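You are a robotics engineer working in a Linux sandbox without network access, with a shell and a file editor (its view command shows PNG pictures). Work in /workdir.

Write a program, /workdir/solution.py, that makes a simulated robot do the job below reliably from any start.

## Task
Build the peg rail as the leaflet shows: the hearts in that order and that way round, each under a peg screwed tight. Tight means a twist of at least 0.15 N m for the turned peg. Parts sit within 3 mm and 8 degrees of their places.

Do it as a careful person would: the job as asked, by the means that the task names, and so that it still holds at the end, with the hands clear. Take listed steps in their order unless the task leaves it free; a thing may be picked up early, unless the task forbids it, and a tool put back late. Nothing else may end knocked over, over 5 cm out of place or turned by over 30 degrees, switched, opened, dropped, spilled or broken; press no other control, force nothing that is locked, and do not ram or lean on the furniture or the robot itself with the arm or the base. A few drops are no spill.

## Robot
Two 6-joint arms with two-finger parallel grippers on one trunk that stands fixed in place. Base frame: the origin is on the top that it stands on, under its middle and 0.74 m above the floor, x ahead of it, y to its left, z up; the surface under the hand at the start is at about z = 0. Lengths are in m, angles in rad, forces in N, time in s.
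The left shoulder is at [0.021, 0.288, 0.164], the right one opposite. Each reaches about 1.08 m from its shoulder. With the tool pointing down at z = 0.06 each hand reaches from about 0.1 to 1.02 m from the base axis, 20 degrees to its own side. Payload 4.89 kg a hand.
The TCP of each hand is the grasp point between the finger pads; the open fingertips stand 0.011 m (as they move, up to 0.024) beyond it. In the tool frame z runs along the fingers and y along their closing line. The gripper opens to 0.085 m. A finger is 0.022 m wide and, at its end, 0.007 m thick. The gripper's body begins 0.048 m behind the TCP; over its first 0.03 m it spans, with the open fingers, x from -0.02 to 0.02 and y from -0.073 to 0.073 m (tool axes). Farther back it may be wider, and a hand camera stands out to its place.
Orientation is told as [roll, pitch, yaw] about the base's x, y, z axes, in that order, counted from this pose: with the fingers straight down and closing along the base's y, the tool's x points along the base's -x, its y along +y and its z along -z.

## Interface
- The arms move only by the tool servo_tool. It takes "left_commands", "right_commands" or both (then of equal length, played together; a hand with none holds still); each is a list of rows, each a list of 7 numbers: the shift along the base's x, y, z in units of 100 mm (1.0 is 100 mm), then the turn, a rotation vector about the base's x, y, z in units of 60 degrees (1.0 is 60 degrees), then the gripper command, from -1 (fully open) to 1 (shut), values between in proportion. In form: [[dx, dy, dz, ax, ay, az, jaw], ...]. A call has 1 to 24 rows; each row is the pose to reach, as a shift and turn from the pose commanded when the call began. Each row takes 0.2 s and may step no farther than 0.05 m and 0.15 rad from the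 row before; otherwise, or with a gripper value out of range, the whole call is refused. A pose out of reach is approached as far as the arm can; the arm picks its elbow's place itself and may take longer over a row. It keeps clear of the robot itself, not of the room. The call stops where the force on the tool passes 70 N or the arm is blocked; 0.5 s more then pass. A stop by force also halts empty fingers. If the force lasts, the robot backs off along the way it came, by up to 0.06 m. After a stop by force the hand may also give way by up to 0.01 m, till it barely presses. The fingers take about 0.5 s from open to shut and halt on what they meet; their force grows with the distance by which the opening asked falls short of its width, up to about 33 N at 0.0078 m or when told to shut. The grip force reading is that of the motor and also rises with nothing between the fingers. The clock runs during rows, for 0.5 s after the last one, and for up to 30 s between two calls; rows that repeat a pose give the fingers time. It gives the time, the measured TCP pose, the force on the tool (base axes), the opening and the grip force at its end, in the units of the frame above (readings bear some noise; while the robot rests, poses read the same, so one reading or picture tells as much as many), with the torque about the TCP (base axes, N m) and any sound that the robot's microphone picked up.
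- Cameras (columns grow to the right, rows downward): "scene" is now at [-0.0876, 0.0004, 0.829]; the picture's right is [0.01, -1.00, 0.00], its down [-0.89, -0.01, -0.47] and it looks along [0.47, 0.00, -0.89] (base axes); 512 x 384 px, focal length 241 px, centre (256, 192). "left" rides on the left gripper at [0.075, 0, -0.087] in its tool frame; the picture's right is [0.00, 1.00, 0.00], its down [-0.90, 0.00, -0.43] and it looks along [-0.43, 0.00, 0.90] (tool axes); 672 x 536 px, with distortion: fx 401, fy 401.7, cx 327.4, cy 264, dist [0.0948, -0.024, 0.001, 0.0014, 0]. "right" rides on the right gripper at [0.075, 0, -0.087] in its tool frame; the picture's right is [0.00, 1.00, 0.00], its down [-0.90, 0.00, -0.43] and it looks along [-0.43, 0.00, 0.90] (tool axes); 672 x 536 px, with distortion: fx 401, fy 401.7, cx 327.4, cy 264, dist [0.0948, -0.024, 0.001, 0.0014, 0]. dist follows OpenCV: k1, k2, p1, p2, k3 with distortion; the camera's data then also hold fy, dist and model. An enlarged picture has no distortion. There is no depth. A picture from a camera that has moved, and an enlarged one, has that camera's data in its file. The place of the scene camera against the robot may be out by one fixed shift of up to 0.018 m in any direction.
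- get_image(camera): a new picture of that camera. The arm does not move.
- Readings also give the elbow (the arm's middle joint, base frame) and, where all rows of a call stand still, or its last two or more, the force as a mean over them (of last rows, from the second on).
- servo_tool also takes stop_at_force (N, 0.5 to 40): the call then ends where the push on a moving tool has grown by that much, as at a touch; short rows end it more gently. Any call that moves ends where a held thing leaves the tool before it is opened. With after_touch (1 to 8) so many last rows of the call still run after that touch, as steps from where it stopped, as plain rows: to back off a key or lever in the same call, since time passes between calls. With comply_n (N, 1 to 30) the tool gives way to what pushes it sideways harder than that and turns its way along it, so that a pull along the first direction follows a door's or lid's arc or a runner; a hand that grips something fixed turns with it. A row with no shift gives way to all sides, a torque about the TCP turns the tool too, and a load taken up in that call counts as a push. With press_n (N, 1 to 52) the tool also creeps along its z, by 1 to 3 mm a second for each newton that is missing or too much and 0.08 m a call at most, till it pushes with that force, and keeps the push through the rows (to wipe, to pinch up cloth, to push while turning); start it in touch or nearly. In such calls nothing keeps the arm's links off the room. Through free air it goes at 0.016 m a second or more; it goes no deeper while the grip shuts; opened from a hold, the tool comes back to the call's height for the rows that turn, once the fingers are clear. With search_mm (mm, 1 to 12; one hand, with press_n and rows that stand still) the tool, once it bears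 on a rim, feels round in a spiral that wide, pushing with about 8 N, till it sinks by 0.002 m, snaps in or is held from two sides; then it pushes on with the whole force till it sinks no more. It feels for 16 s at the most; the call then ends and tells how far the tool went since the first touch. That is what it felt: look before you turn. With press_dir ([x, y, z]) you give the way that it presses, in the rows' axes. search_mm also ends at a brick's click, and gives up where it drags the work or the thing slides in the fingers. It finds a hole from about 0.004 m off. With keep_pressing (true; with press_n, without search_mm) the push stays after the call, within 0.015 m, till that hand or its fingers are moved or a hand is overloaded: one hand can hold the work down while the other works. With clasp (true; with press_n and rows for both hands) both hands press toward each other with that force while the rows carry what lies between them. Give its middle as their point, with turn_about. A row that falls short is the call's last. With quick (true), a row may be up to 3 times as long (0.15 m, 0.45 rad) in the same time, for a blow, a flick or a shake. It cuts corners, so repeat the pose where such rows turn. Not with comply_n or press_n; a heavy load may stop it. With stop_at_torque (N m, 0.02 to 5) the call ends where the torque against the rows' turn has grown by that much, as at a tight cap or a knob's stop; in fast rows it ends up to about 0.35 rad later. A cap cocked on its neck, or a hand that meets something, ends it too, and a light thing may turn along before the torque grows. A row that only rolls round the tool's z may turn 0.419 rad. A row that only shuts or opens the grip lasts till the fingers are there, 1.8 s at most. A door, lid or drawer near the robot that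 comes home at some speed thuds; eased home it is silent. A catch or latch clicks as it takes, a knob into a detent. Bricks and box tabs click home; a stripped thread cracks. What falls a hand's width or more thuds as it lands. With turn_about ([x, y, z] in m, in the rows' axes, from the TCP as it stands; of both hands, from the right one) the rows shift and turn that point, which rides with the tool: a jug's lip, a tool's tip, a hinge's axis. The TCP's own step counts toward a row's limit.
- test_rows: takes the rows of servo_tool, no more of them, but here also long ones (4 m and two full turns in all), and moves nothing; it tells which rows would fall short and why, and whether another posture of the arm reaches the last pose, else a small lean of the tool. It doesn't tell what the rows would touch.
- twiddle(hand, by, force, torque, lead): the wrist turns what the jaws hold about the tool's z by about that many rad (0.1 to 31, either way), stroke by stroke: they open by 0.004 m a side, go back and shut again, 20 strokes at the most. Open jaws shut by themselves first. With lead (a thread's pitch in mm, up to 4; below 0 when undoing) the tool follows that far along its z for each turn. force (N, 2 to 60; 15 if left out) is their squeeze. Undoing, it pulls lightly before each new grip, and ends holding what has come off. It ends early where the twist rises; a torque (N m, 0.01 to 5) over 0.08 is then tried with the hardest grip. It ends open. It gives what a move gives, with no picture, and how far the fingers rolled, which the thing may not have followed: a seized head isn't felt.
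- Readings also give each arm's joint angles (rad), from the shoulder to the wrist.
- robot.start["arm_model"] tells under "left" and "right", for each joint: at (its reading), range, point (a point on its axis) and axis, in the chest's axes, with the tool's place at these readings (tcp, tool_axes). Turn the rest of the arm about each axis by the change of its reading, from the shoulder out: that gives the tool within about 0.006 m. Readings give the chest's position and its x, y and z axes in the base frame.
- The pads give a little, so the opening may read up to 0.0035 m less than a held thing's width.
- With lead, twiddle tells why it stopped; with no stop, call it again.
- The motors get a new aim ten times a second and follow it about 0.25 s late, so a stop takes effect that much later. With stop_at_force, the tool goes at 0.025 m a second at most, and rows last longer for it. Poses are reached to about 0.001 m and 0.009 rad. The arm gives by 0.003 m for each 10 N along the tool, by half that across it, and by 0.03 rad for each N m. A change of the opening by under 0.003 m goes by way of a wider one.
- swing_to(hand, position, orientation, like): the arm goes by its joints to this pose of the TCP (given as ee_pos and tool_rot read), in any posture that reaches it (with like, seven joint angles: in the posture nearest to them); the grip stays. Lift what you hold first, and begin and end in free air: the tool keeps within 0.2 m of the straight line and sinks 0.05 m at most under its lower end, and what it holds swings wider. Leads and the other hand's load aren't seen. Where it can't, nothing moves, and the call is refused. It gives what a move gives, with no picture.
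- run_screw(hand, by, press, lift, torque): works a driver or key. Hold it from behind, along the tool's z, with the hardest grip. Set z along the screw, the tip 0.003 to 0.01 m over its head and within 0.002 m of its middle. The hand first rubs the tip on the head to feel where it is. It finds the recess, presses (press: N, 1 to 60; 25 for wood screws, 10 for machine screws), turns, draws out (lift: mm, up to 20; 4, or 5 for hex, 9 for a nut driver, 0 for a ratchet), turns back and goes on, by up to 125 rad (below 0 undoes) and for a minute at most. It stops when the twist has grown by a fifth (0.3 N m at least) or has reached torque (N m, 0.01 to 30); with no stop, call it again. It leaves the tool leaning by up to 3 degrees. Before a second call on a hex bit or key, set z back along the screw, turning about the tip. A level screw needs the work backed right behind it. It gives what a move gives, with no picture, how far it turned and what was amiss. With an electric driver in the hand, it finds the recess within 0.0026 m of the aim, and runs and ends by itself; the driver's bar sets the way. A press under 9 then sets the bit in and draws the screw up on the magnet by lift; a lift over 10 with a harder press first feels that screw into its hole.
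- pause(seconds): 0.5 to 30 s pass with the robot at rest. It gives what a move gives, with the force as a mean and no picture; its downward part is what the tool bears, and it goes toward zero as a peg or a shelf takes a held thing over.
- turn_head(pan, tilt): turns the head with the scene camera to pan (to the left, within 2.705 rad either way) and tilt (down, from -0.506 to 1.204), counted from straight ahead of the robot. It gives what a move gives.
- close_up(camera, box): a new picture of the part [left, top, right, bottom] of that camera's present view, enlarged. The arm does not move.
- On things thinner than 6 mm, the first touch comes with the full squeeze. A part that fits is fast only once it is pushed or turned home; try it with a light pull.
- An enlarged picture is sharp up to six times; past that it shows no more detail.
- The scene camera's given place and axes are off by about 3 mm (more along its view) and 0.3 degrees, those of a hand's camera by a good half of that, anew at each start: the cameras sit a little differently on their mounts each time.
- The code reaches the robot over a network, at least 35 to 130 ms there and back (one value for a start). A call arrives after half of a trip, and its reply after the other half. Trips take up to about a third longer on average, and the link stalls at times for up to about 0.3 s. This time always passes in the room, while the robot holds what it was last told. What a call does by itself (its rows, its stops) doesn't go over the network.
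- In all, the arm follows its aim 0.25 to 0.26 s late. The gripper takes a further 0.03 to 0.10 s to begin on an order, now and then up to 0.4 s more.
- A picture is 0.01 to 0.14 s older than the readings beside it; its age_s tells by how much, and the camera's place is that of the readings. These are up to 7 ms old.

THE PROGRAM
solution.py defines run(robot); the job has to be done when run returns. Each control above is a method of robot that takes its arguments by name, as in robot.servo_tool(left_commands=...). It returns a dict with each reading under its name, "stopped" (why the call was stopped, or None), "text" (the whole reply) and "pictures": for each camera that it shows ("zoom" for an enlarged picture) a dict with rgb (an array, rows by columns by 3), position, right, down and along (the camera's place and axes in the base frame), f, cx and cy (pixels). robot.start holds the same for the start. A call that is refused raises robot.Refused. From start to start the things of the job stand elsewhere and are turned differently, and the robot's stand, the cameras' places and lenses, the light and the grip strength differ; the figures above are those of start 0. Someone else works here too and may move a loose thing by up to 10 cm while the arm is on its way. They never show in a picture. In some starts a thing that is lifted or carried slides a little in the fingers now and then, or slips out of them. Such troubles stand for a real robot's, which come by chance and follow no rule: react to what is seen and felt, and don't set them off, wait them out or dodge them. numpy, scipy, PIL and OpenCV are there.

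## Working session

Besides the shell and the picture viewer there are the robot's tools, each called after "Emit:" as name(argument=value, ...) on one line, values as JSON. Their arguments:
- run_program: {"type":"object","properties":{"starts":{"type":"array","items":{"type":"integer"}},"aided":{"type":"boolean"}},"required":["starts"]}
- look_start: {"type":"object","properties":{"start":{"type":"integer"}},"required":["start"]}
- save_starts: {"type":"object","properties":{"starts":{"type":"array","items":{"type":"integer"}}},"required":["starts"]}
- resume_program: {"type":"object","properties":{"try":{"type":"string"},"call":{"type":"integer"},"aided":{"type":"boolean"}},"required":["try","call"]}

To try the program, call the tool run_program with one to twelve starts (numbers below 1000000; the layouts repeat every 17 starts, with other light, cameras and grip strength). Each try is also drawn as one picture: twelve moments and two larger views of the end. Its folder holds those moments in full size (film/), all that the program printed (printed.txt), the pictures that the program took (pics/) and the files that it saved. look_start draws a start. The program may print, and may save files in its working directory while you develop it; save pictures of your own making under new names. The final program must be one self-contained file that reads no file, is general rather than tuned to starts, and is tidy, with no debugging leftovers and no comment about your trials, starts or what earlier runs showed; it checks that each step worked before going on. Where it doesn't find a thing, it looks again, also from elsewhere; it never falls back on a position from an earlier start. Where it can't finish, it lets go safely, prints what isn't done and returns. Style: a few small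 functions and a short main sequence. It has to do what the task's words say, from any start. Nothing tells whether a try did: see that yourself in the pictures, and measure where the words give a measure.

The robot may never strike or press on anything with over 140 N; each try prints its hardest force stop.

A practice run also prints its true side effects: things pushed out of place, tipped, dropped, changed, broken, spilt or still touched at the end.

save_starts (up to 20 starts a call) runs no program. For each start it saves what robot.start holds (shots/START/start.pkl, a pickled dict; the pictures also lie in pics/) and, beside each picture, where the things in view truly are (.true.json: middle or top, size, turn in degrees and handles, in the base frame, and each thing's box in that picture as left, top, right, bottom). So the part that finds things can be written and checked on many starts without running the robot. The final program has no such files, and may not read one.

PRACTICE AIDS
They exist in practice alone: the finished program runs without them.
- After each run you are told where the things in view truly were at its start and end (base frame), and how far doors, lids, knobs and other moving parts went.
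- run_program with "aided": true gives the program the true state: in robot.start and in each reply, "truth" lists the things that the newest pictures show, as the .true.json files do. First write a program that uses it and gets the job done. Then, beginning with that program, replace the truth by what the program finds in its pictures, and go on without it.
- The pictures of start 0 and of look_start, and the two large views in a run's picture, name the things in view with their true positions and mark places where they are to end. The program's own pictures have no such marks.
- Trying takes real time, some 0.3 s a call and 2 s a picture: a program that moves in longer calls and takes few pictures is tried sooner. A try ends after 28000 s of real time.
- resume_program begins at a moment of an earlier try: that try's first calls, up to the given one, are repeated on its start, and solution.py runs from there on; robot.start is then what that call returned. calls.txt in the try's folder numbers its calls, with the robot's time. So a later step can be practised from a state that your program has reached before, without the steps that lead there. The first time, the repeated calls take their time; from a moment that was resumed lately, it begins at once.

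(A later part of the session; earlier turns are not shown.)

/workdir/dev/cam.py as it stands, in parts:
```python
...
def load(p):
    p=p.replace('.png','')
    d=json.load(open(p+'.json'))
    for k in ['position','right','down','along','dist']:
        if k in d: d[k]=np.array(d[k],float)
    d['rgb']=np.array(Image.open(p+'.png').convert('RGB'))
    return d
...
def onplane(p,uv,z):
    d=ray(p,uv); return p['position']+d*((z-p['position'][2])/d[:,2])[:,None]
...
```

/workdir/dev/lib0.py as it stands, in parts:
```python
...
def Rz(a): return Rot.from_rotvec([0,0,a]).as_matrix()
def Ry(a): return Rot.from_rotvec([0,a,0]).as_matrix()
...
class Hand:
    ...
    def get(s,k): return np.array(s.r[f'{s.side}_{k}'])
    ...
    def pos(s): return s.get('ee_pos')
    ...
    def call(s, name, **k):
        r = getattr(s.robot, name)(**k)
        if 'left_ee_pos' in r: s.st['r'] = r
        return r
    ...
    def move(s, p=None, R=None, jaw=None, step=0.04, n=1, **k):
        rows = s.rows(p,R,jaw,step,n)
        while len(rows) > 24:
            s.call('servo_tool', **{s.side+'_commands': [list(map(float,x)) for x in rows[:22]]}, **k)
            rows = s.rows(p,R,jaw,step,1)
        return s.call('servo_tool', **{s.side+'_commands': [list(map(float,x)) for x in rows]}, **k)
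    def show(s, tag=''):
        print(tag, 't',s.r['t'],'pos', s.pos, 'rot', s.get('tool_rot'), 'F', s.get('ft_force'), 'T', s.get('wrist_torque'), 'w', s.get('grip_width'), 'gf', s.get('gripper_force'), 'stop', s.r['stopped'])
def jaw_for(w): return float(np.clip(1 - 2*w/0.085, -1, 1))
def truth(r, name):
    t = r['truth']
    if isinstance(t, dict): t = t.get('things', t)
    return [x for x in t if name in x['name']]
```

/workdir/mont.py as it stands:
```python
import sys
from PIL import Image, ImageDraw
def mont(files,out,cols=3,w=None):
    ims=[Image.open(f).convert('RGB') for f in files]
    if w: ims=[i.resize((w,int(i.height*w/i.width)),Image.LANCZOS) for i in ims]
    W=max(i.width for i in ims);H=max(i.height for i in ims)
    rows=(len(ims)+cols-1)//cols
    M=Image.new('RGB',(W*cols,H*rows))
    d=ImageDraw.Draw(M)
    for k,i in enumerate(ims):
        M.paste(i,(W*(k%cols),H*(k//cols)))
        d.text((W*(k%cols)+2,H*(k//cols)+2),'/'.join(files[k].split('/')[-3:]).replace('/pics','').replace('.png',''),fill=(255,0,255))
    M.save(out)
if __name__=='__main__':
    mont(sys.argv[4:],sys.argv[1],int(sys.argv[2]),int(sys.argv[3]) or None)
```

```bash
cd /workdir; grep -v -E '^(left_|right_|chest|head|t:)' runs/006_start0/printed.txt | cut -c1-260; python3 mont.py m.png 4 500 $(ls runs/006_start0/pics/*.png | grep -v 000_)
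```

```text
down t 5.5 pos [0.2233 0.1553 0.0433] rot [ 0.004 -0.005  0.487] F [-0.6  0.1  0.4] T [0.   0.02 0.  ] w 0.0664 gf 0.1 stop None
grip t 7.0 pos [0.2233 0.1552 0.0432] rot [-0.002 -0.003  0.487] F [-0.2 -0.5  0.6] T [0.01 0.02 0.04] w 0.052 gf 32.7 stop None
up t 8.0 pos [0.2229 0.1539 0.0996] rot [-0.003 -0.003  0.487] F [-0.1 -0.2 -0.3] T [0.   0.   0.01] w 0.052 gf 32.9 stop None
[{'name': 'purple rail heart', 'centre': [0.231, 0.158, 0.082], 'size': [0.052, 0.044, 0.01], 'yaw': 118.0, 'tilt': 0, 'foot_top_z': [0.077, 0.087]}]
over t 15.6 pos [0.318  0.0472 0.0899] rot [ 0.004  0.    -3.128] F [ 0.2 -0.3  0.5] T [-0.03 -0.01 -0.02] w 0.052 gf 32.6 stop None
[{'name': 'purple rail heart', 'centre': [0.309, 0.047, 0.073], 'size': [0.052, 0.044, 0.01], 'yaw': -89.0, 'tilt': 0, 'foot_top_z': [0.068, 0.078]}]
touch t 18.0 pos [0.3185 0.0474 0.0591] rot [ 0.002  0.    -3.128] F [ 0.8 -1.1  0.3] T [0.   0.01 0.  ] w 0.052 gf 32.8 stop stopped in row 1 (left hand): the force on the tool changed by as much as was asked; the commanded pose now lies on the row's line, as
press t 19.5 pos [0.3186 0.0473 0.059 ] rot [ 0.002  0.    -3.128] F [-2.6  2.9 11.1] T [0.08 0.07 0.04] w 0.052 gf 32.7 stop None
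[{'name': 'purple rail heart', 'centre': [0.309, 0.047, 0.042], 'size': [0.052, 0.044, 0.01], 'yaw': -89.0, 'tilt': 0, 'foot_top_z': [0.037, 0.047]}]
open t 21.1 pos [0.3186 0.0473 0.059 ] rot [ 0.002  0.    -3.128] F [-0.5  0.2 -0.3] T [ 0.03 -0.02  0.01] w 0.0627 gf 0.0 stop None
[{'name': 'purple rail heart', 'centre': [0.309, 0.047, 0.042], 'size': [0.052, 0.044, 0.01], 'yaw': -89.0, 'tilt': 0, 'foot_top_z': [0.037, 0.047]}]
 t 30.4 pos [0.3425 0.1995 0.0769] rot [-0.002  0.007 -0.007] F [-0.3 -0.1  0. ] T [-0.02 -0.01  0.01] w 0.0454 gf 0.1 stop None
grip t 32.0 pos [0.3425 0.1994 0.077 ] rot [-0.002  0.005 -0.007] F [0.1 0.2 0.6] T [-0.01  0.03  0.01] w 0.0266 gf 32.5 stop None
over t 35.2 pos [0.3111 0.0479 0.1224] rot [0.    0.    0.004] F [-0.2 -0.2 -0.1] T [ 0.01  0.01 -0.01] w 0.0266 gf 32.6 stop None
touch t 36.8 pos [0.3103 0.0479 0.1109] rot [ 0.    -0.002  0.002] F [-0.6  0.2  0.1] T [ 0.04 -0.04 -0.03] w 0.0266 gf 33.0 stop stopped in row 1 (left hand): the force on the tool changed by as much as was asked; the commanded pose now lies on the row's line
[{'name': 'turned peg', 'centre': [0.311, 0.048, 0.082], 'size': [0.027, 0.027, 0.054], 'yaw': 160.0, 'tilt': 1, 'foot_top_z': [0.055, 0.109]}, {'name': 'turned peg', 'centre': [0.426, -0.081, 0.048], 'size': [0.027, 0.027, 0.054], 'yaw': 132.0, 'tilt': 0, 'fo
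tw t 55.1 pos [0.3104 0.048  0.1091] rot [-0.003 -0.007  3.128] F [ 1.1 -0.6  0.4] T [-0.01  0.01 -0.01] w 0.0393 gf 0.1 stop None
fingers rolled: 6.301
strokes: 3
[{'name': 'turned peg', 'centre': [0.31, 0.048, 0.08], 'size': [0.027, 0.027, 0.054], 'yaw': 158.0, 'tilt': 0, 'foot_top_z': [0.053, 0.107]}, {'name': 'turned peg', 'centre': [0.426, -0.081, 0.048], 'size': [0.027, 0.027, 0.054], 'yaw': 132.0, 'tilt': 0, 'foot
tw t 122.3 pos [0.3098 0.048  0.1055] rot [-0.01   0.009  2.953] F [ 0.2 -1.8  0. ] T [-0.01  0.02  0.  ] w 0.0406 gf 0.0 stop None
fingers rolled: 19.024
strokes: 7
[{'name': 'turned peg', 'centre': [0.309, 0.048, 0.076], 'size': [0.027, 0.027, 0.054], 'yaw': 148.0, 'tilt': 0, 'foot_top_z': [0.049, 0.103]}, {'name': 'turned peg', 'centre': [0.426, -0.081, 0.048], 'size': [0.027, 0.027, 0.054], 'yaw': 132.0, 'tilt': 0, 'fo
[{'name': 'turned peg', 'centre': [0.309, 0.048, 0.076], 'size': [0.027, 0.027, 0.054], 'yaw': 148.0, 'tilt': 0, 'foot_top_z': [0.049, 0.103]}, {'name': 'turned peg', 'centre': [0.426, -0.081, 0.048], 'size': [0.027, 0.027, 0.054], 'yaw': 132.0, 'tilt': 0, 'fo
```

View /workdir/m.png

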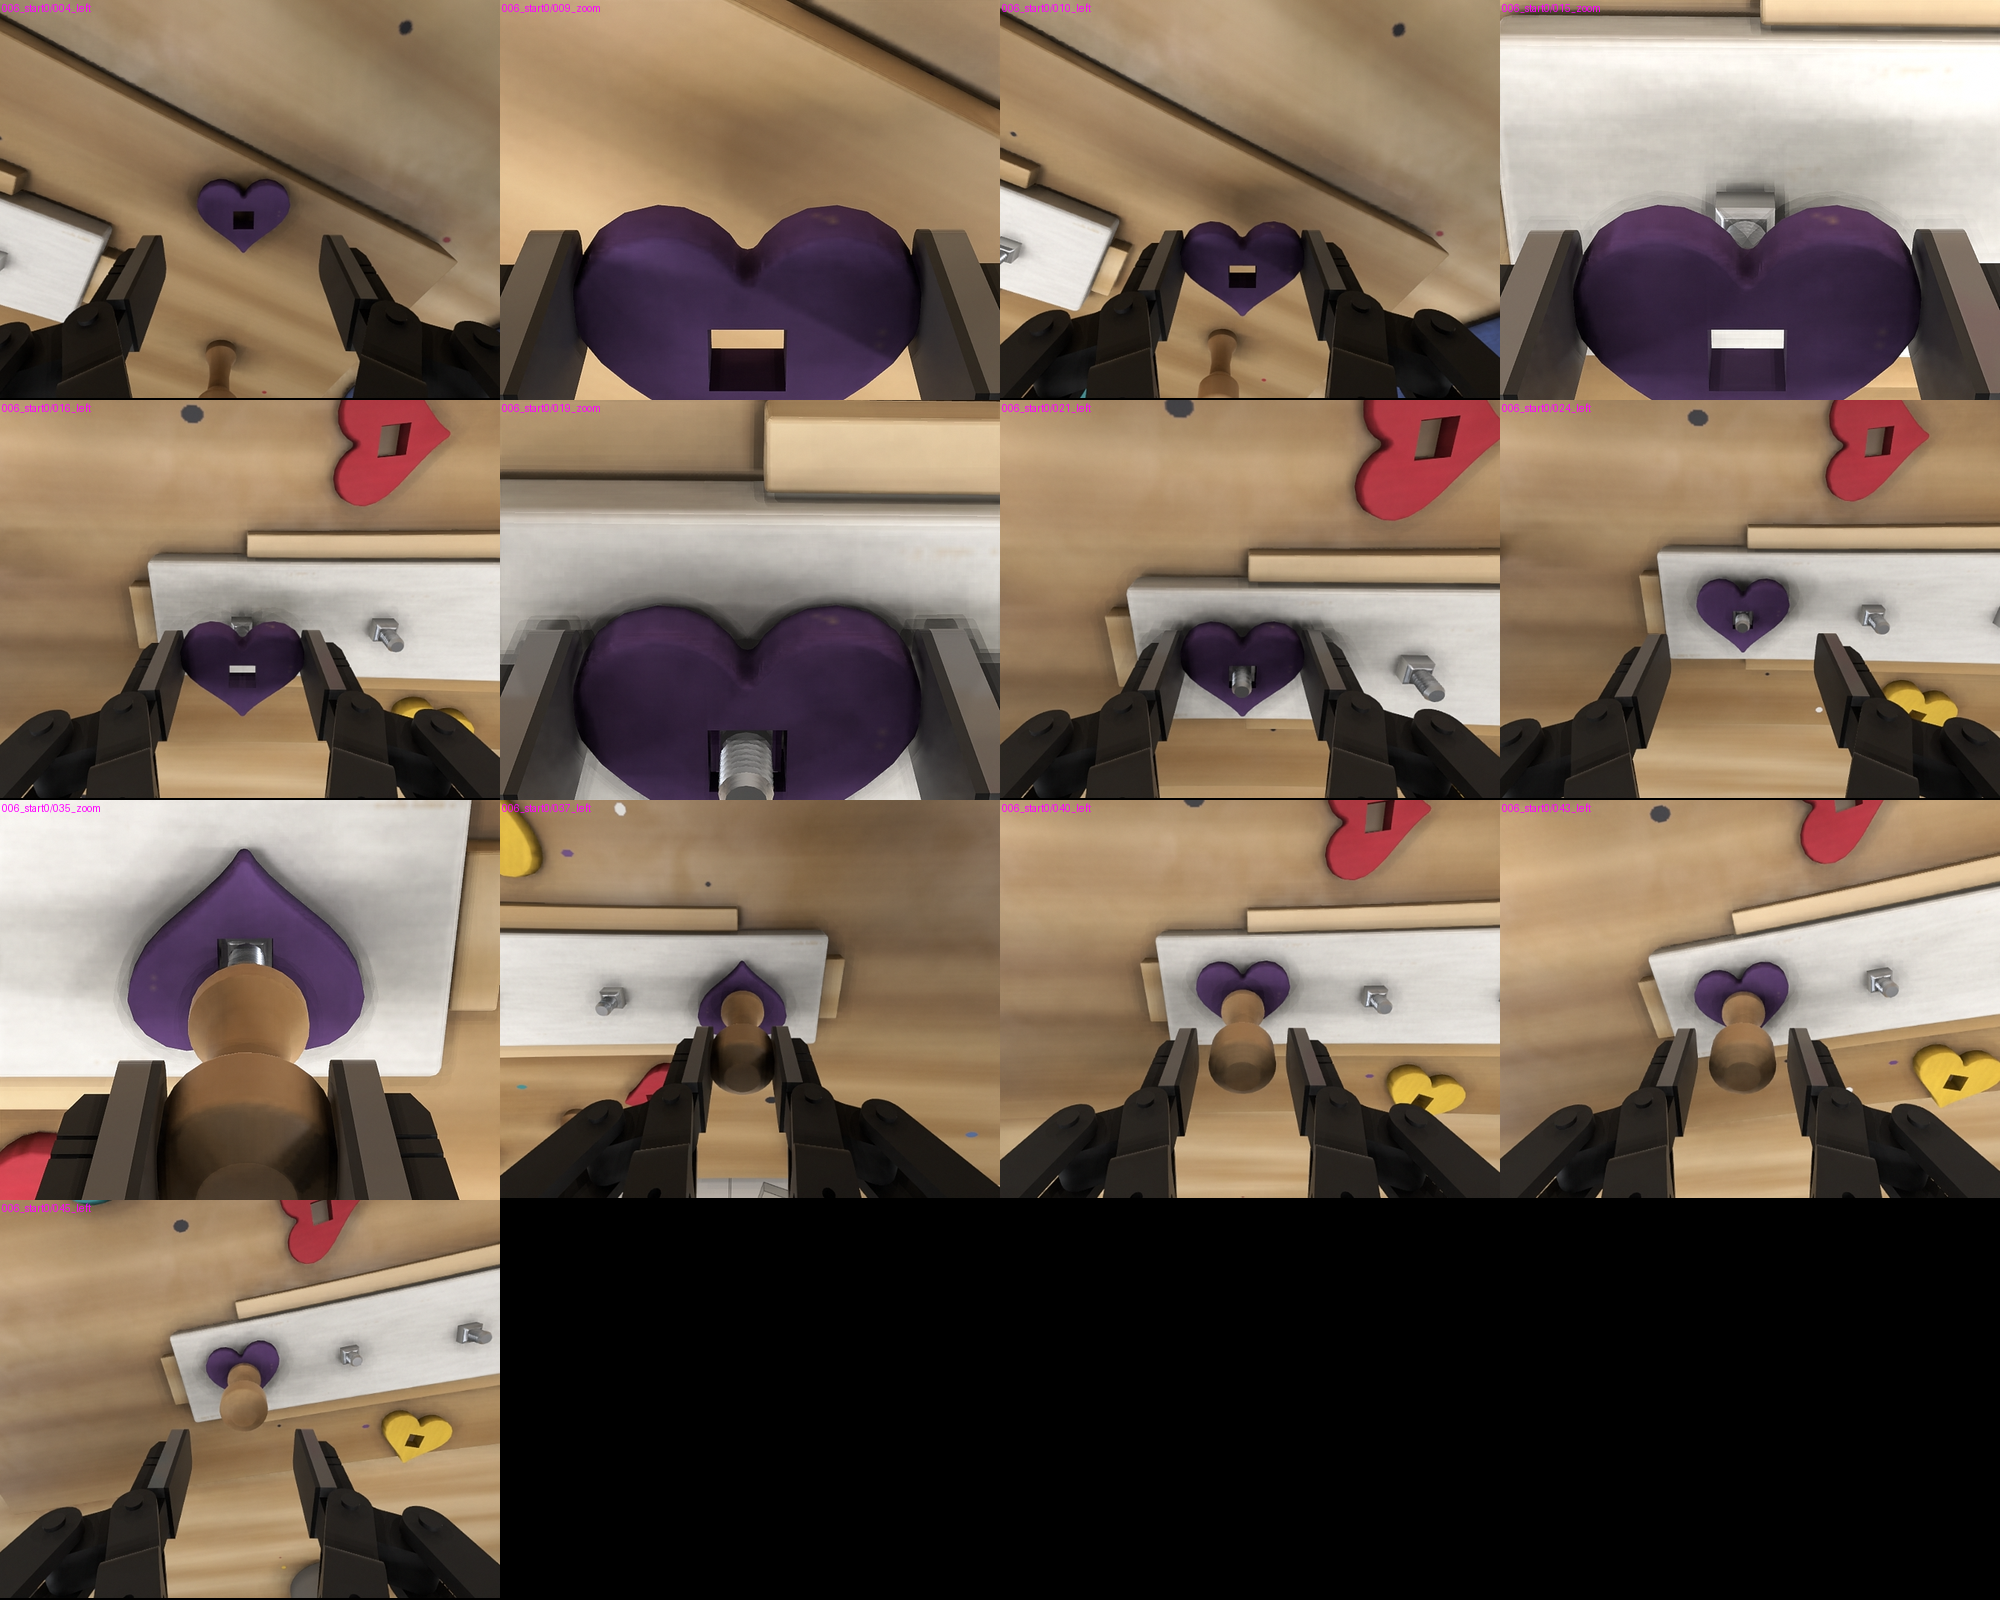

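```bash
cd /workdir; tail -9 runs/006_start0/calls.txt; cat dev/lib0.py > solution.py; cat >> solution.py <<'E'
np.set_printoptions(precision=4,suppress=True)
def brief(r): print([l for l in r['text'].split('\n') if not l.startswith(('right_','chest','head','left_elbow'))], r['stopped'])
def run(robot):
    st = {'r': robot.start}
    L = Hand(robot,'left',st); Rr = Hand(robot,'right',st)
    r=L.call('twiddle',hand='left',by=31,force=20,torque=0.25,lead=1.5); brief(r)
    print(truth(robot.get_image(camera='left'),'turned')[0])
    L.move(jaw=1); L.show('grip')
    for k in range(1):
        r=L.call('servo_tool',left_commands=[[0,0,0,0,0,-0.01*k,1] for k in range(1,25)],stop_at_torque=0.2); brief(r)
        r=L.call('pause',seconds=0.5); brief(r)
    print(truth(robot.get_image(camera='left'),'turned')[0])
    L.move(jaw=jaw_for(0.045))
    L.move(L.pos+[0,0,0.05],jaw=jaw_for(0.045)); print(truth(robot.get_image(camera='left'),'turned')[0])
E
```

```text
30 35.3 s close_up
31 36.8 s servo_tool
32 36.9 s get_image
33 55.1 s twiddle
34 55.2 s get_image
35 122.3 s twiddle
36 122.4 s get_image
37 123.4 s servo_tool
38 123.5 s get_image
```

Emit:
resume_program(try="006_start0", call=35, aided=true)

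```text
start 0: the program ran to its end; ended at 191 s after 9 calls; force stops 0; side effects: none; picture: runs/007_start0/film.png
truly, at the start (base frame, m): red rail heart middle [0.398, -0.016, 0.026], turned 5.0 degrees; teal rail heart middle [0.445, 0.105, 0.026], turned -42.0 degrees; yellow rail heart middle [0.222, -0.077, 0.026], turned -110.0 degrees; purple rail heart middle [0.231, 0.159, 0.026], turned 118.0 degrees; turned peg middle [0.343, 0.199, 0.048], turned 159.0 degrees; turned peg middle [0.426, -0.081, 0.048], turned 132.0 degrees; turned peg middle [0.457, -0.165, 0.048], turned -139.0 degrees; turned peg middle [0.338, -0.332, 0.048], turned 175.0 degrees; peg rail leaflet middle [0.597, -0.065, 0.133], turned -90.0 degrees; art brush middle [0.643, 0.477, 0.125], turned -155.0 degrees; art brush middle [0.632, 0.484, 0.126], turned -152.0 degrees; rail jig board middle [0.35, -0.065, 0.016], turned -90.0 degrees; white rail middle [0.31, -0.065, 0.038], turned -90.0 degrees; art brush middle [0.632, 0.502, 0.126], turned 159.0 degrees; thread spool middle [0.66, -0.615, 0.022], turned 90.0 degrees; blue sock middle [0.349, 0.395, 0.004], its own corners (two of the hem, then the upper outer ends) [[0.208, 0.433, 0.005], [0.341, 0.33, 0.005], [0.501, 0.402, 0.006], [0.474, 0.452, 0.007]], the middle of its top edge [0.321, 0.4, 0.001], 100% lying open
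truly, at the end (base frame, m): red rail heart middle [0.398, -0.017, 0.026], turned 5.0 degrees; teal rail heart middle [0.445, 0.105, 0.026], turned -42.0 degrees; yellow rail heart middle [0.222, -0.077, 0.026], turned -110.0 degrees; purple rail heart middle [0.31, 0.047, 0.042], turned -90.0 degrees; turned peg middle [0.31, 0.048, 0.074], turned 143.0 degrees; turned peg middle [0.426, -0.081, 0.048], turned 132.0 degrees; turned peg middle [0.457, -0.165, 0.048], turned -139.0 degrees; turned peg middle [0.338, -0.332, 0.048], turned 175.0 degrees; white rail middle [0.31, -0.065, 0.038], turned -90.0 degrees; rail jig board middle [0.35, -0.065, 0.016], turned -90.0 degrees; peg rail leaflet middle [0.597, -0.065, 0.133], turned -90.0 degrees; blue sock middle [0.349, 0.395, 0.004], its own corners (two of the hem, then the upper outer ends) [[0.208, 0.433, 0.005], [0.341, 0.33, 0.005], [0.501, 0.402, 0.006], [0.474, 0.452, 0.007]], the middle of its top edge [0.321, 0.4, 0.001], 100% lying open; thread spool middle [0.66, -0.615, 0.022], turned 90.0 degrees; tea towel middle [0.357, -0.55, 0.021], its own corners [[0.471, -0.461, 0.014], [0.468, -0.547, 0.01], [0.261, -0.643, 0.001], [0.388, -0.509, 0.046]], 21% lying open
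['t: 185.3', 'left_ee_pos: [0.3103, 0.0476, 0.103]', 'left_tool_rot: [0.005, -0.005, -0.471]', 'left_ft_force: [-0.1, -0.4, 0.2]', 'left_mean force: [-0.11, -0.13, 0.28]', 'left_wrist_torque: [0.0, 0.02, 0.02]', 'left_grip_width: 0.0401', 'left_gripper_force: 0.1', 'left_joint angles: [0.679, 0.049, 0.0, 2.194, 2.246, 1.576, 0.208]', 'fingers rolled: 12.636', 'strokes: 7', 'stopped: the twist at the wrist rose to the torque asked for'] the twist at the wrist rose to the torque asked for
{'name': 'turned peg', 'centre': [0.31, 0.048, 0.074], 'size': [0.027, 0.027, 0.054], 'yaw': 143.0, 'tilt': 0, 'foot_top_z': [0.047, 0.101]}
grip t 186.5 pos [0.3103 0.0477 0.1032] rot [ 0.005 -0.005 -0.473] F [-0.7  0.2  0.1] T [ 0.08 -0.04 -0.02] w 0.0265 gf 33.0 stop None
['t: 187.6', 'left_ee_pos: [0.3106, 0.0477, 0.1032]', 'left_tool_rot: [0.004, -0.007, -0.481]', 'left_ft_force: [1.3, 0.2, -0.1]', 'left_wrist_torque: [-0.02, -0.01, -0.01]', 'left_grip_width: 0.0265', 'left_gripper_force: 33.0', 'left_joint angles: [0.679, 0.049, 0.0, 2.194, 2.248, 1.576, 0.195]', "left joints allow a turn about the tool's z of: [3.142, -2.793]", 'stopped in row 3 (left hand): the torque grew by the amount asked; the commanded pose is now the measured one'] stopped in row 3 (left hand): the torque grew by the amount asked; the commanded pose is now the measured one
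['t: 188.7', 'left_ee_pos: [0.3106, 0.0477, 0.1032]', 'left_tool_rot: [0.004, -0.007, -0.481]', 'left_ft_force: [-0.6, 0.2, 0.4]', 'left_mean force: [0.47, 0.05, 0.02]', 'left_wrist_torque: [0.0, 0.02, -0.02]', 'left_grip_width: 0.0265', 'left_gripper_force: 32.9', 'left_joint angles: [0.679, 0.049, 0.0, 2.194, 2.248, 1.576, 0.197]'] None
{'name': 'turned peg', 'centre': [0.31, 0.048, 0.074], 'size': [0.027, 0.027, 0.054], 'yaw': 143.0, 'tilt': 0, 'foot_top_z': [0.047, 0.101]}
{'name': 'turned peg', 'centre': [0.31, 0.048, 0.074], 'size': [0.027, 0.027, 0.054], 'yaw': 143.0, 'tilt': 0, 'foot_top_z': [0.047, 0.101]}
```

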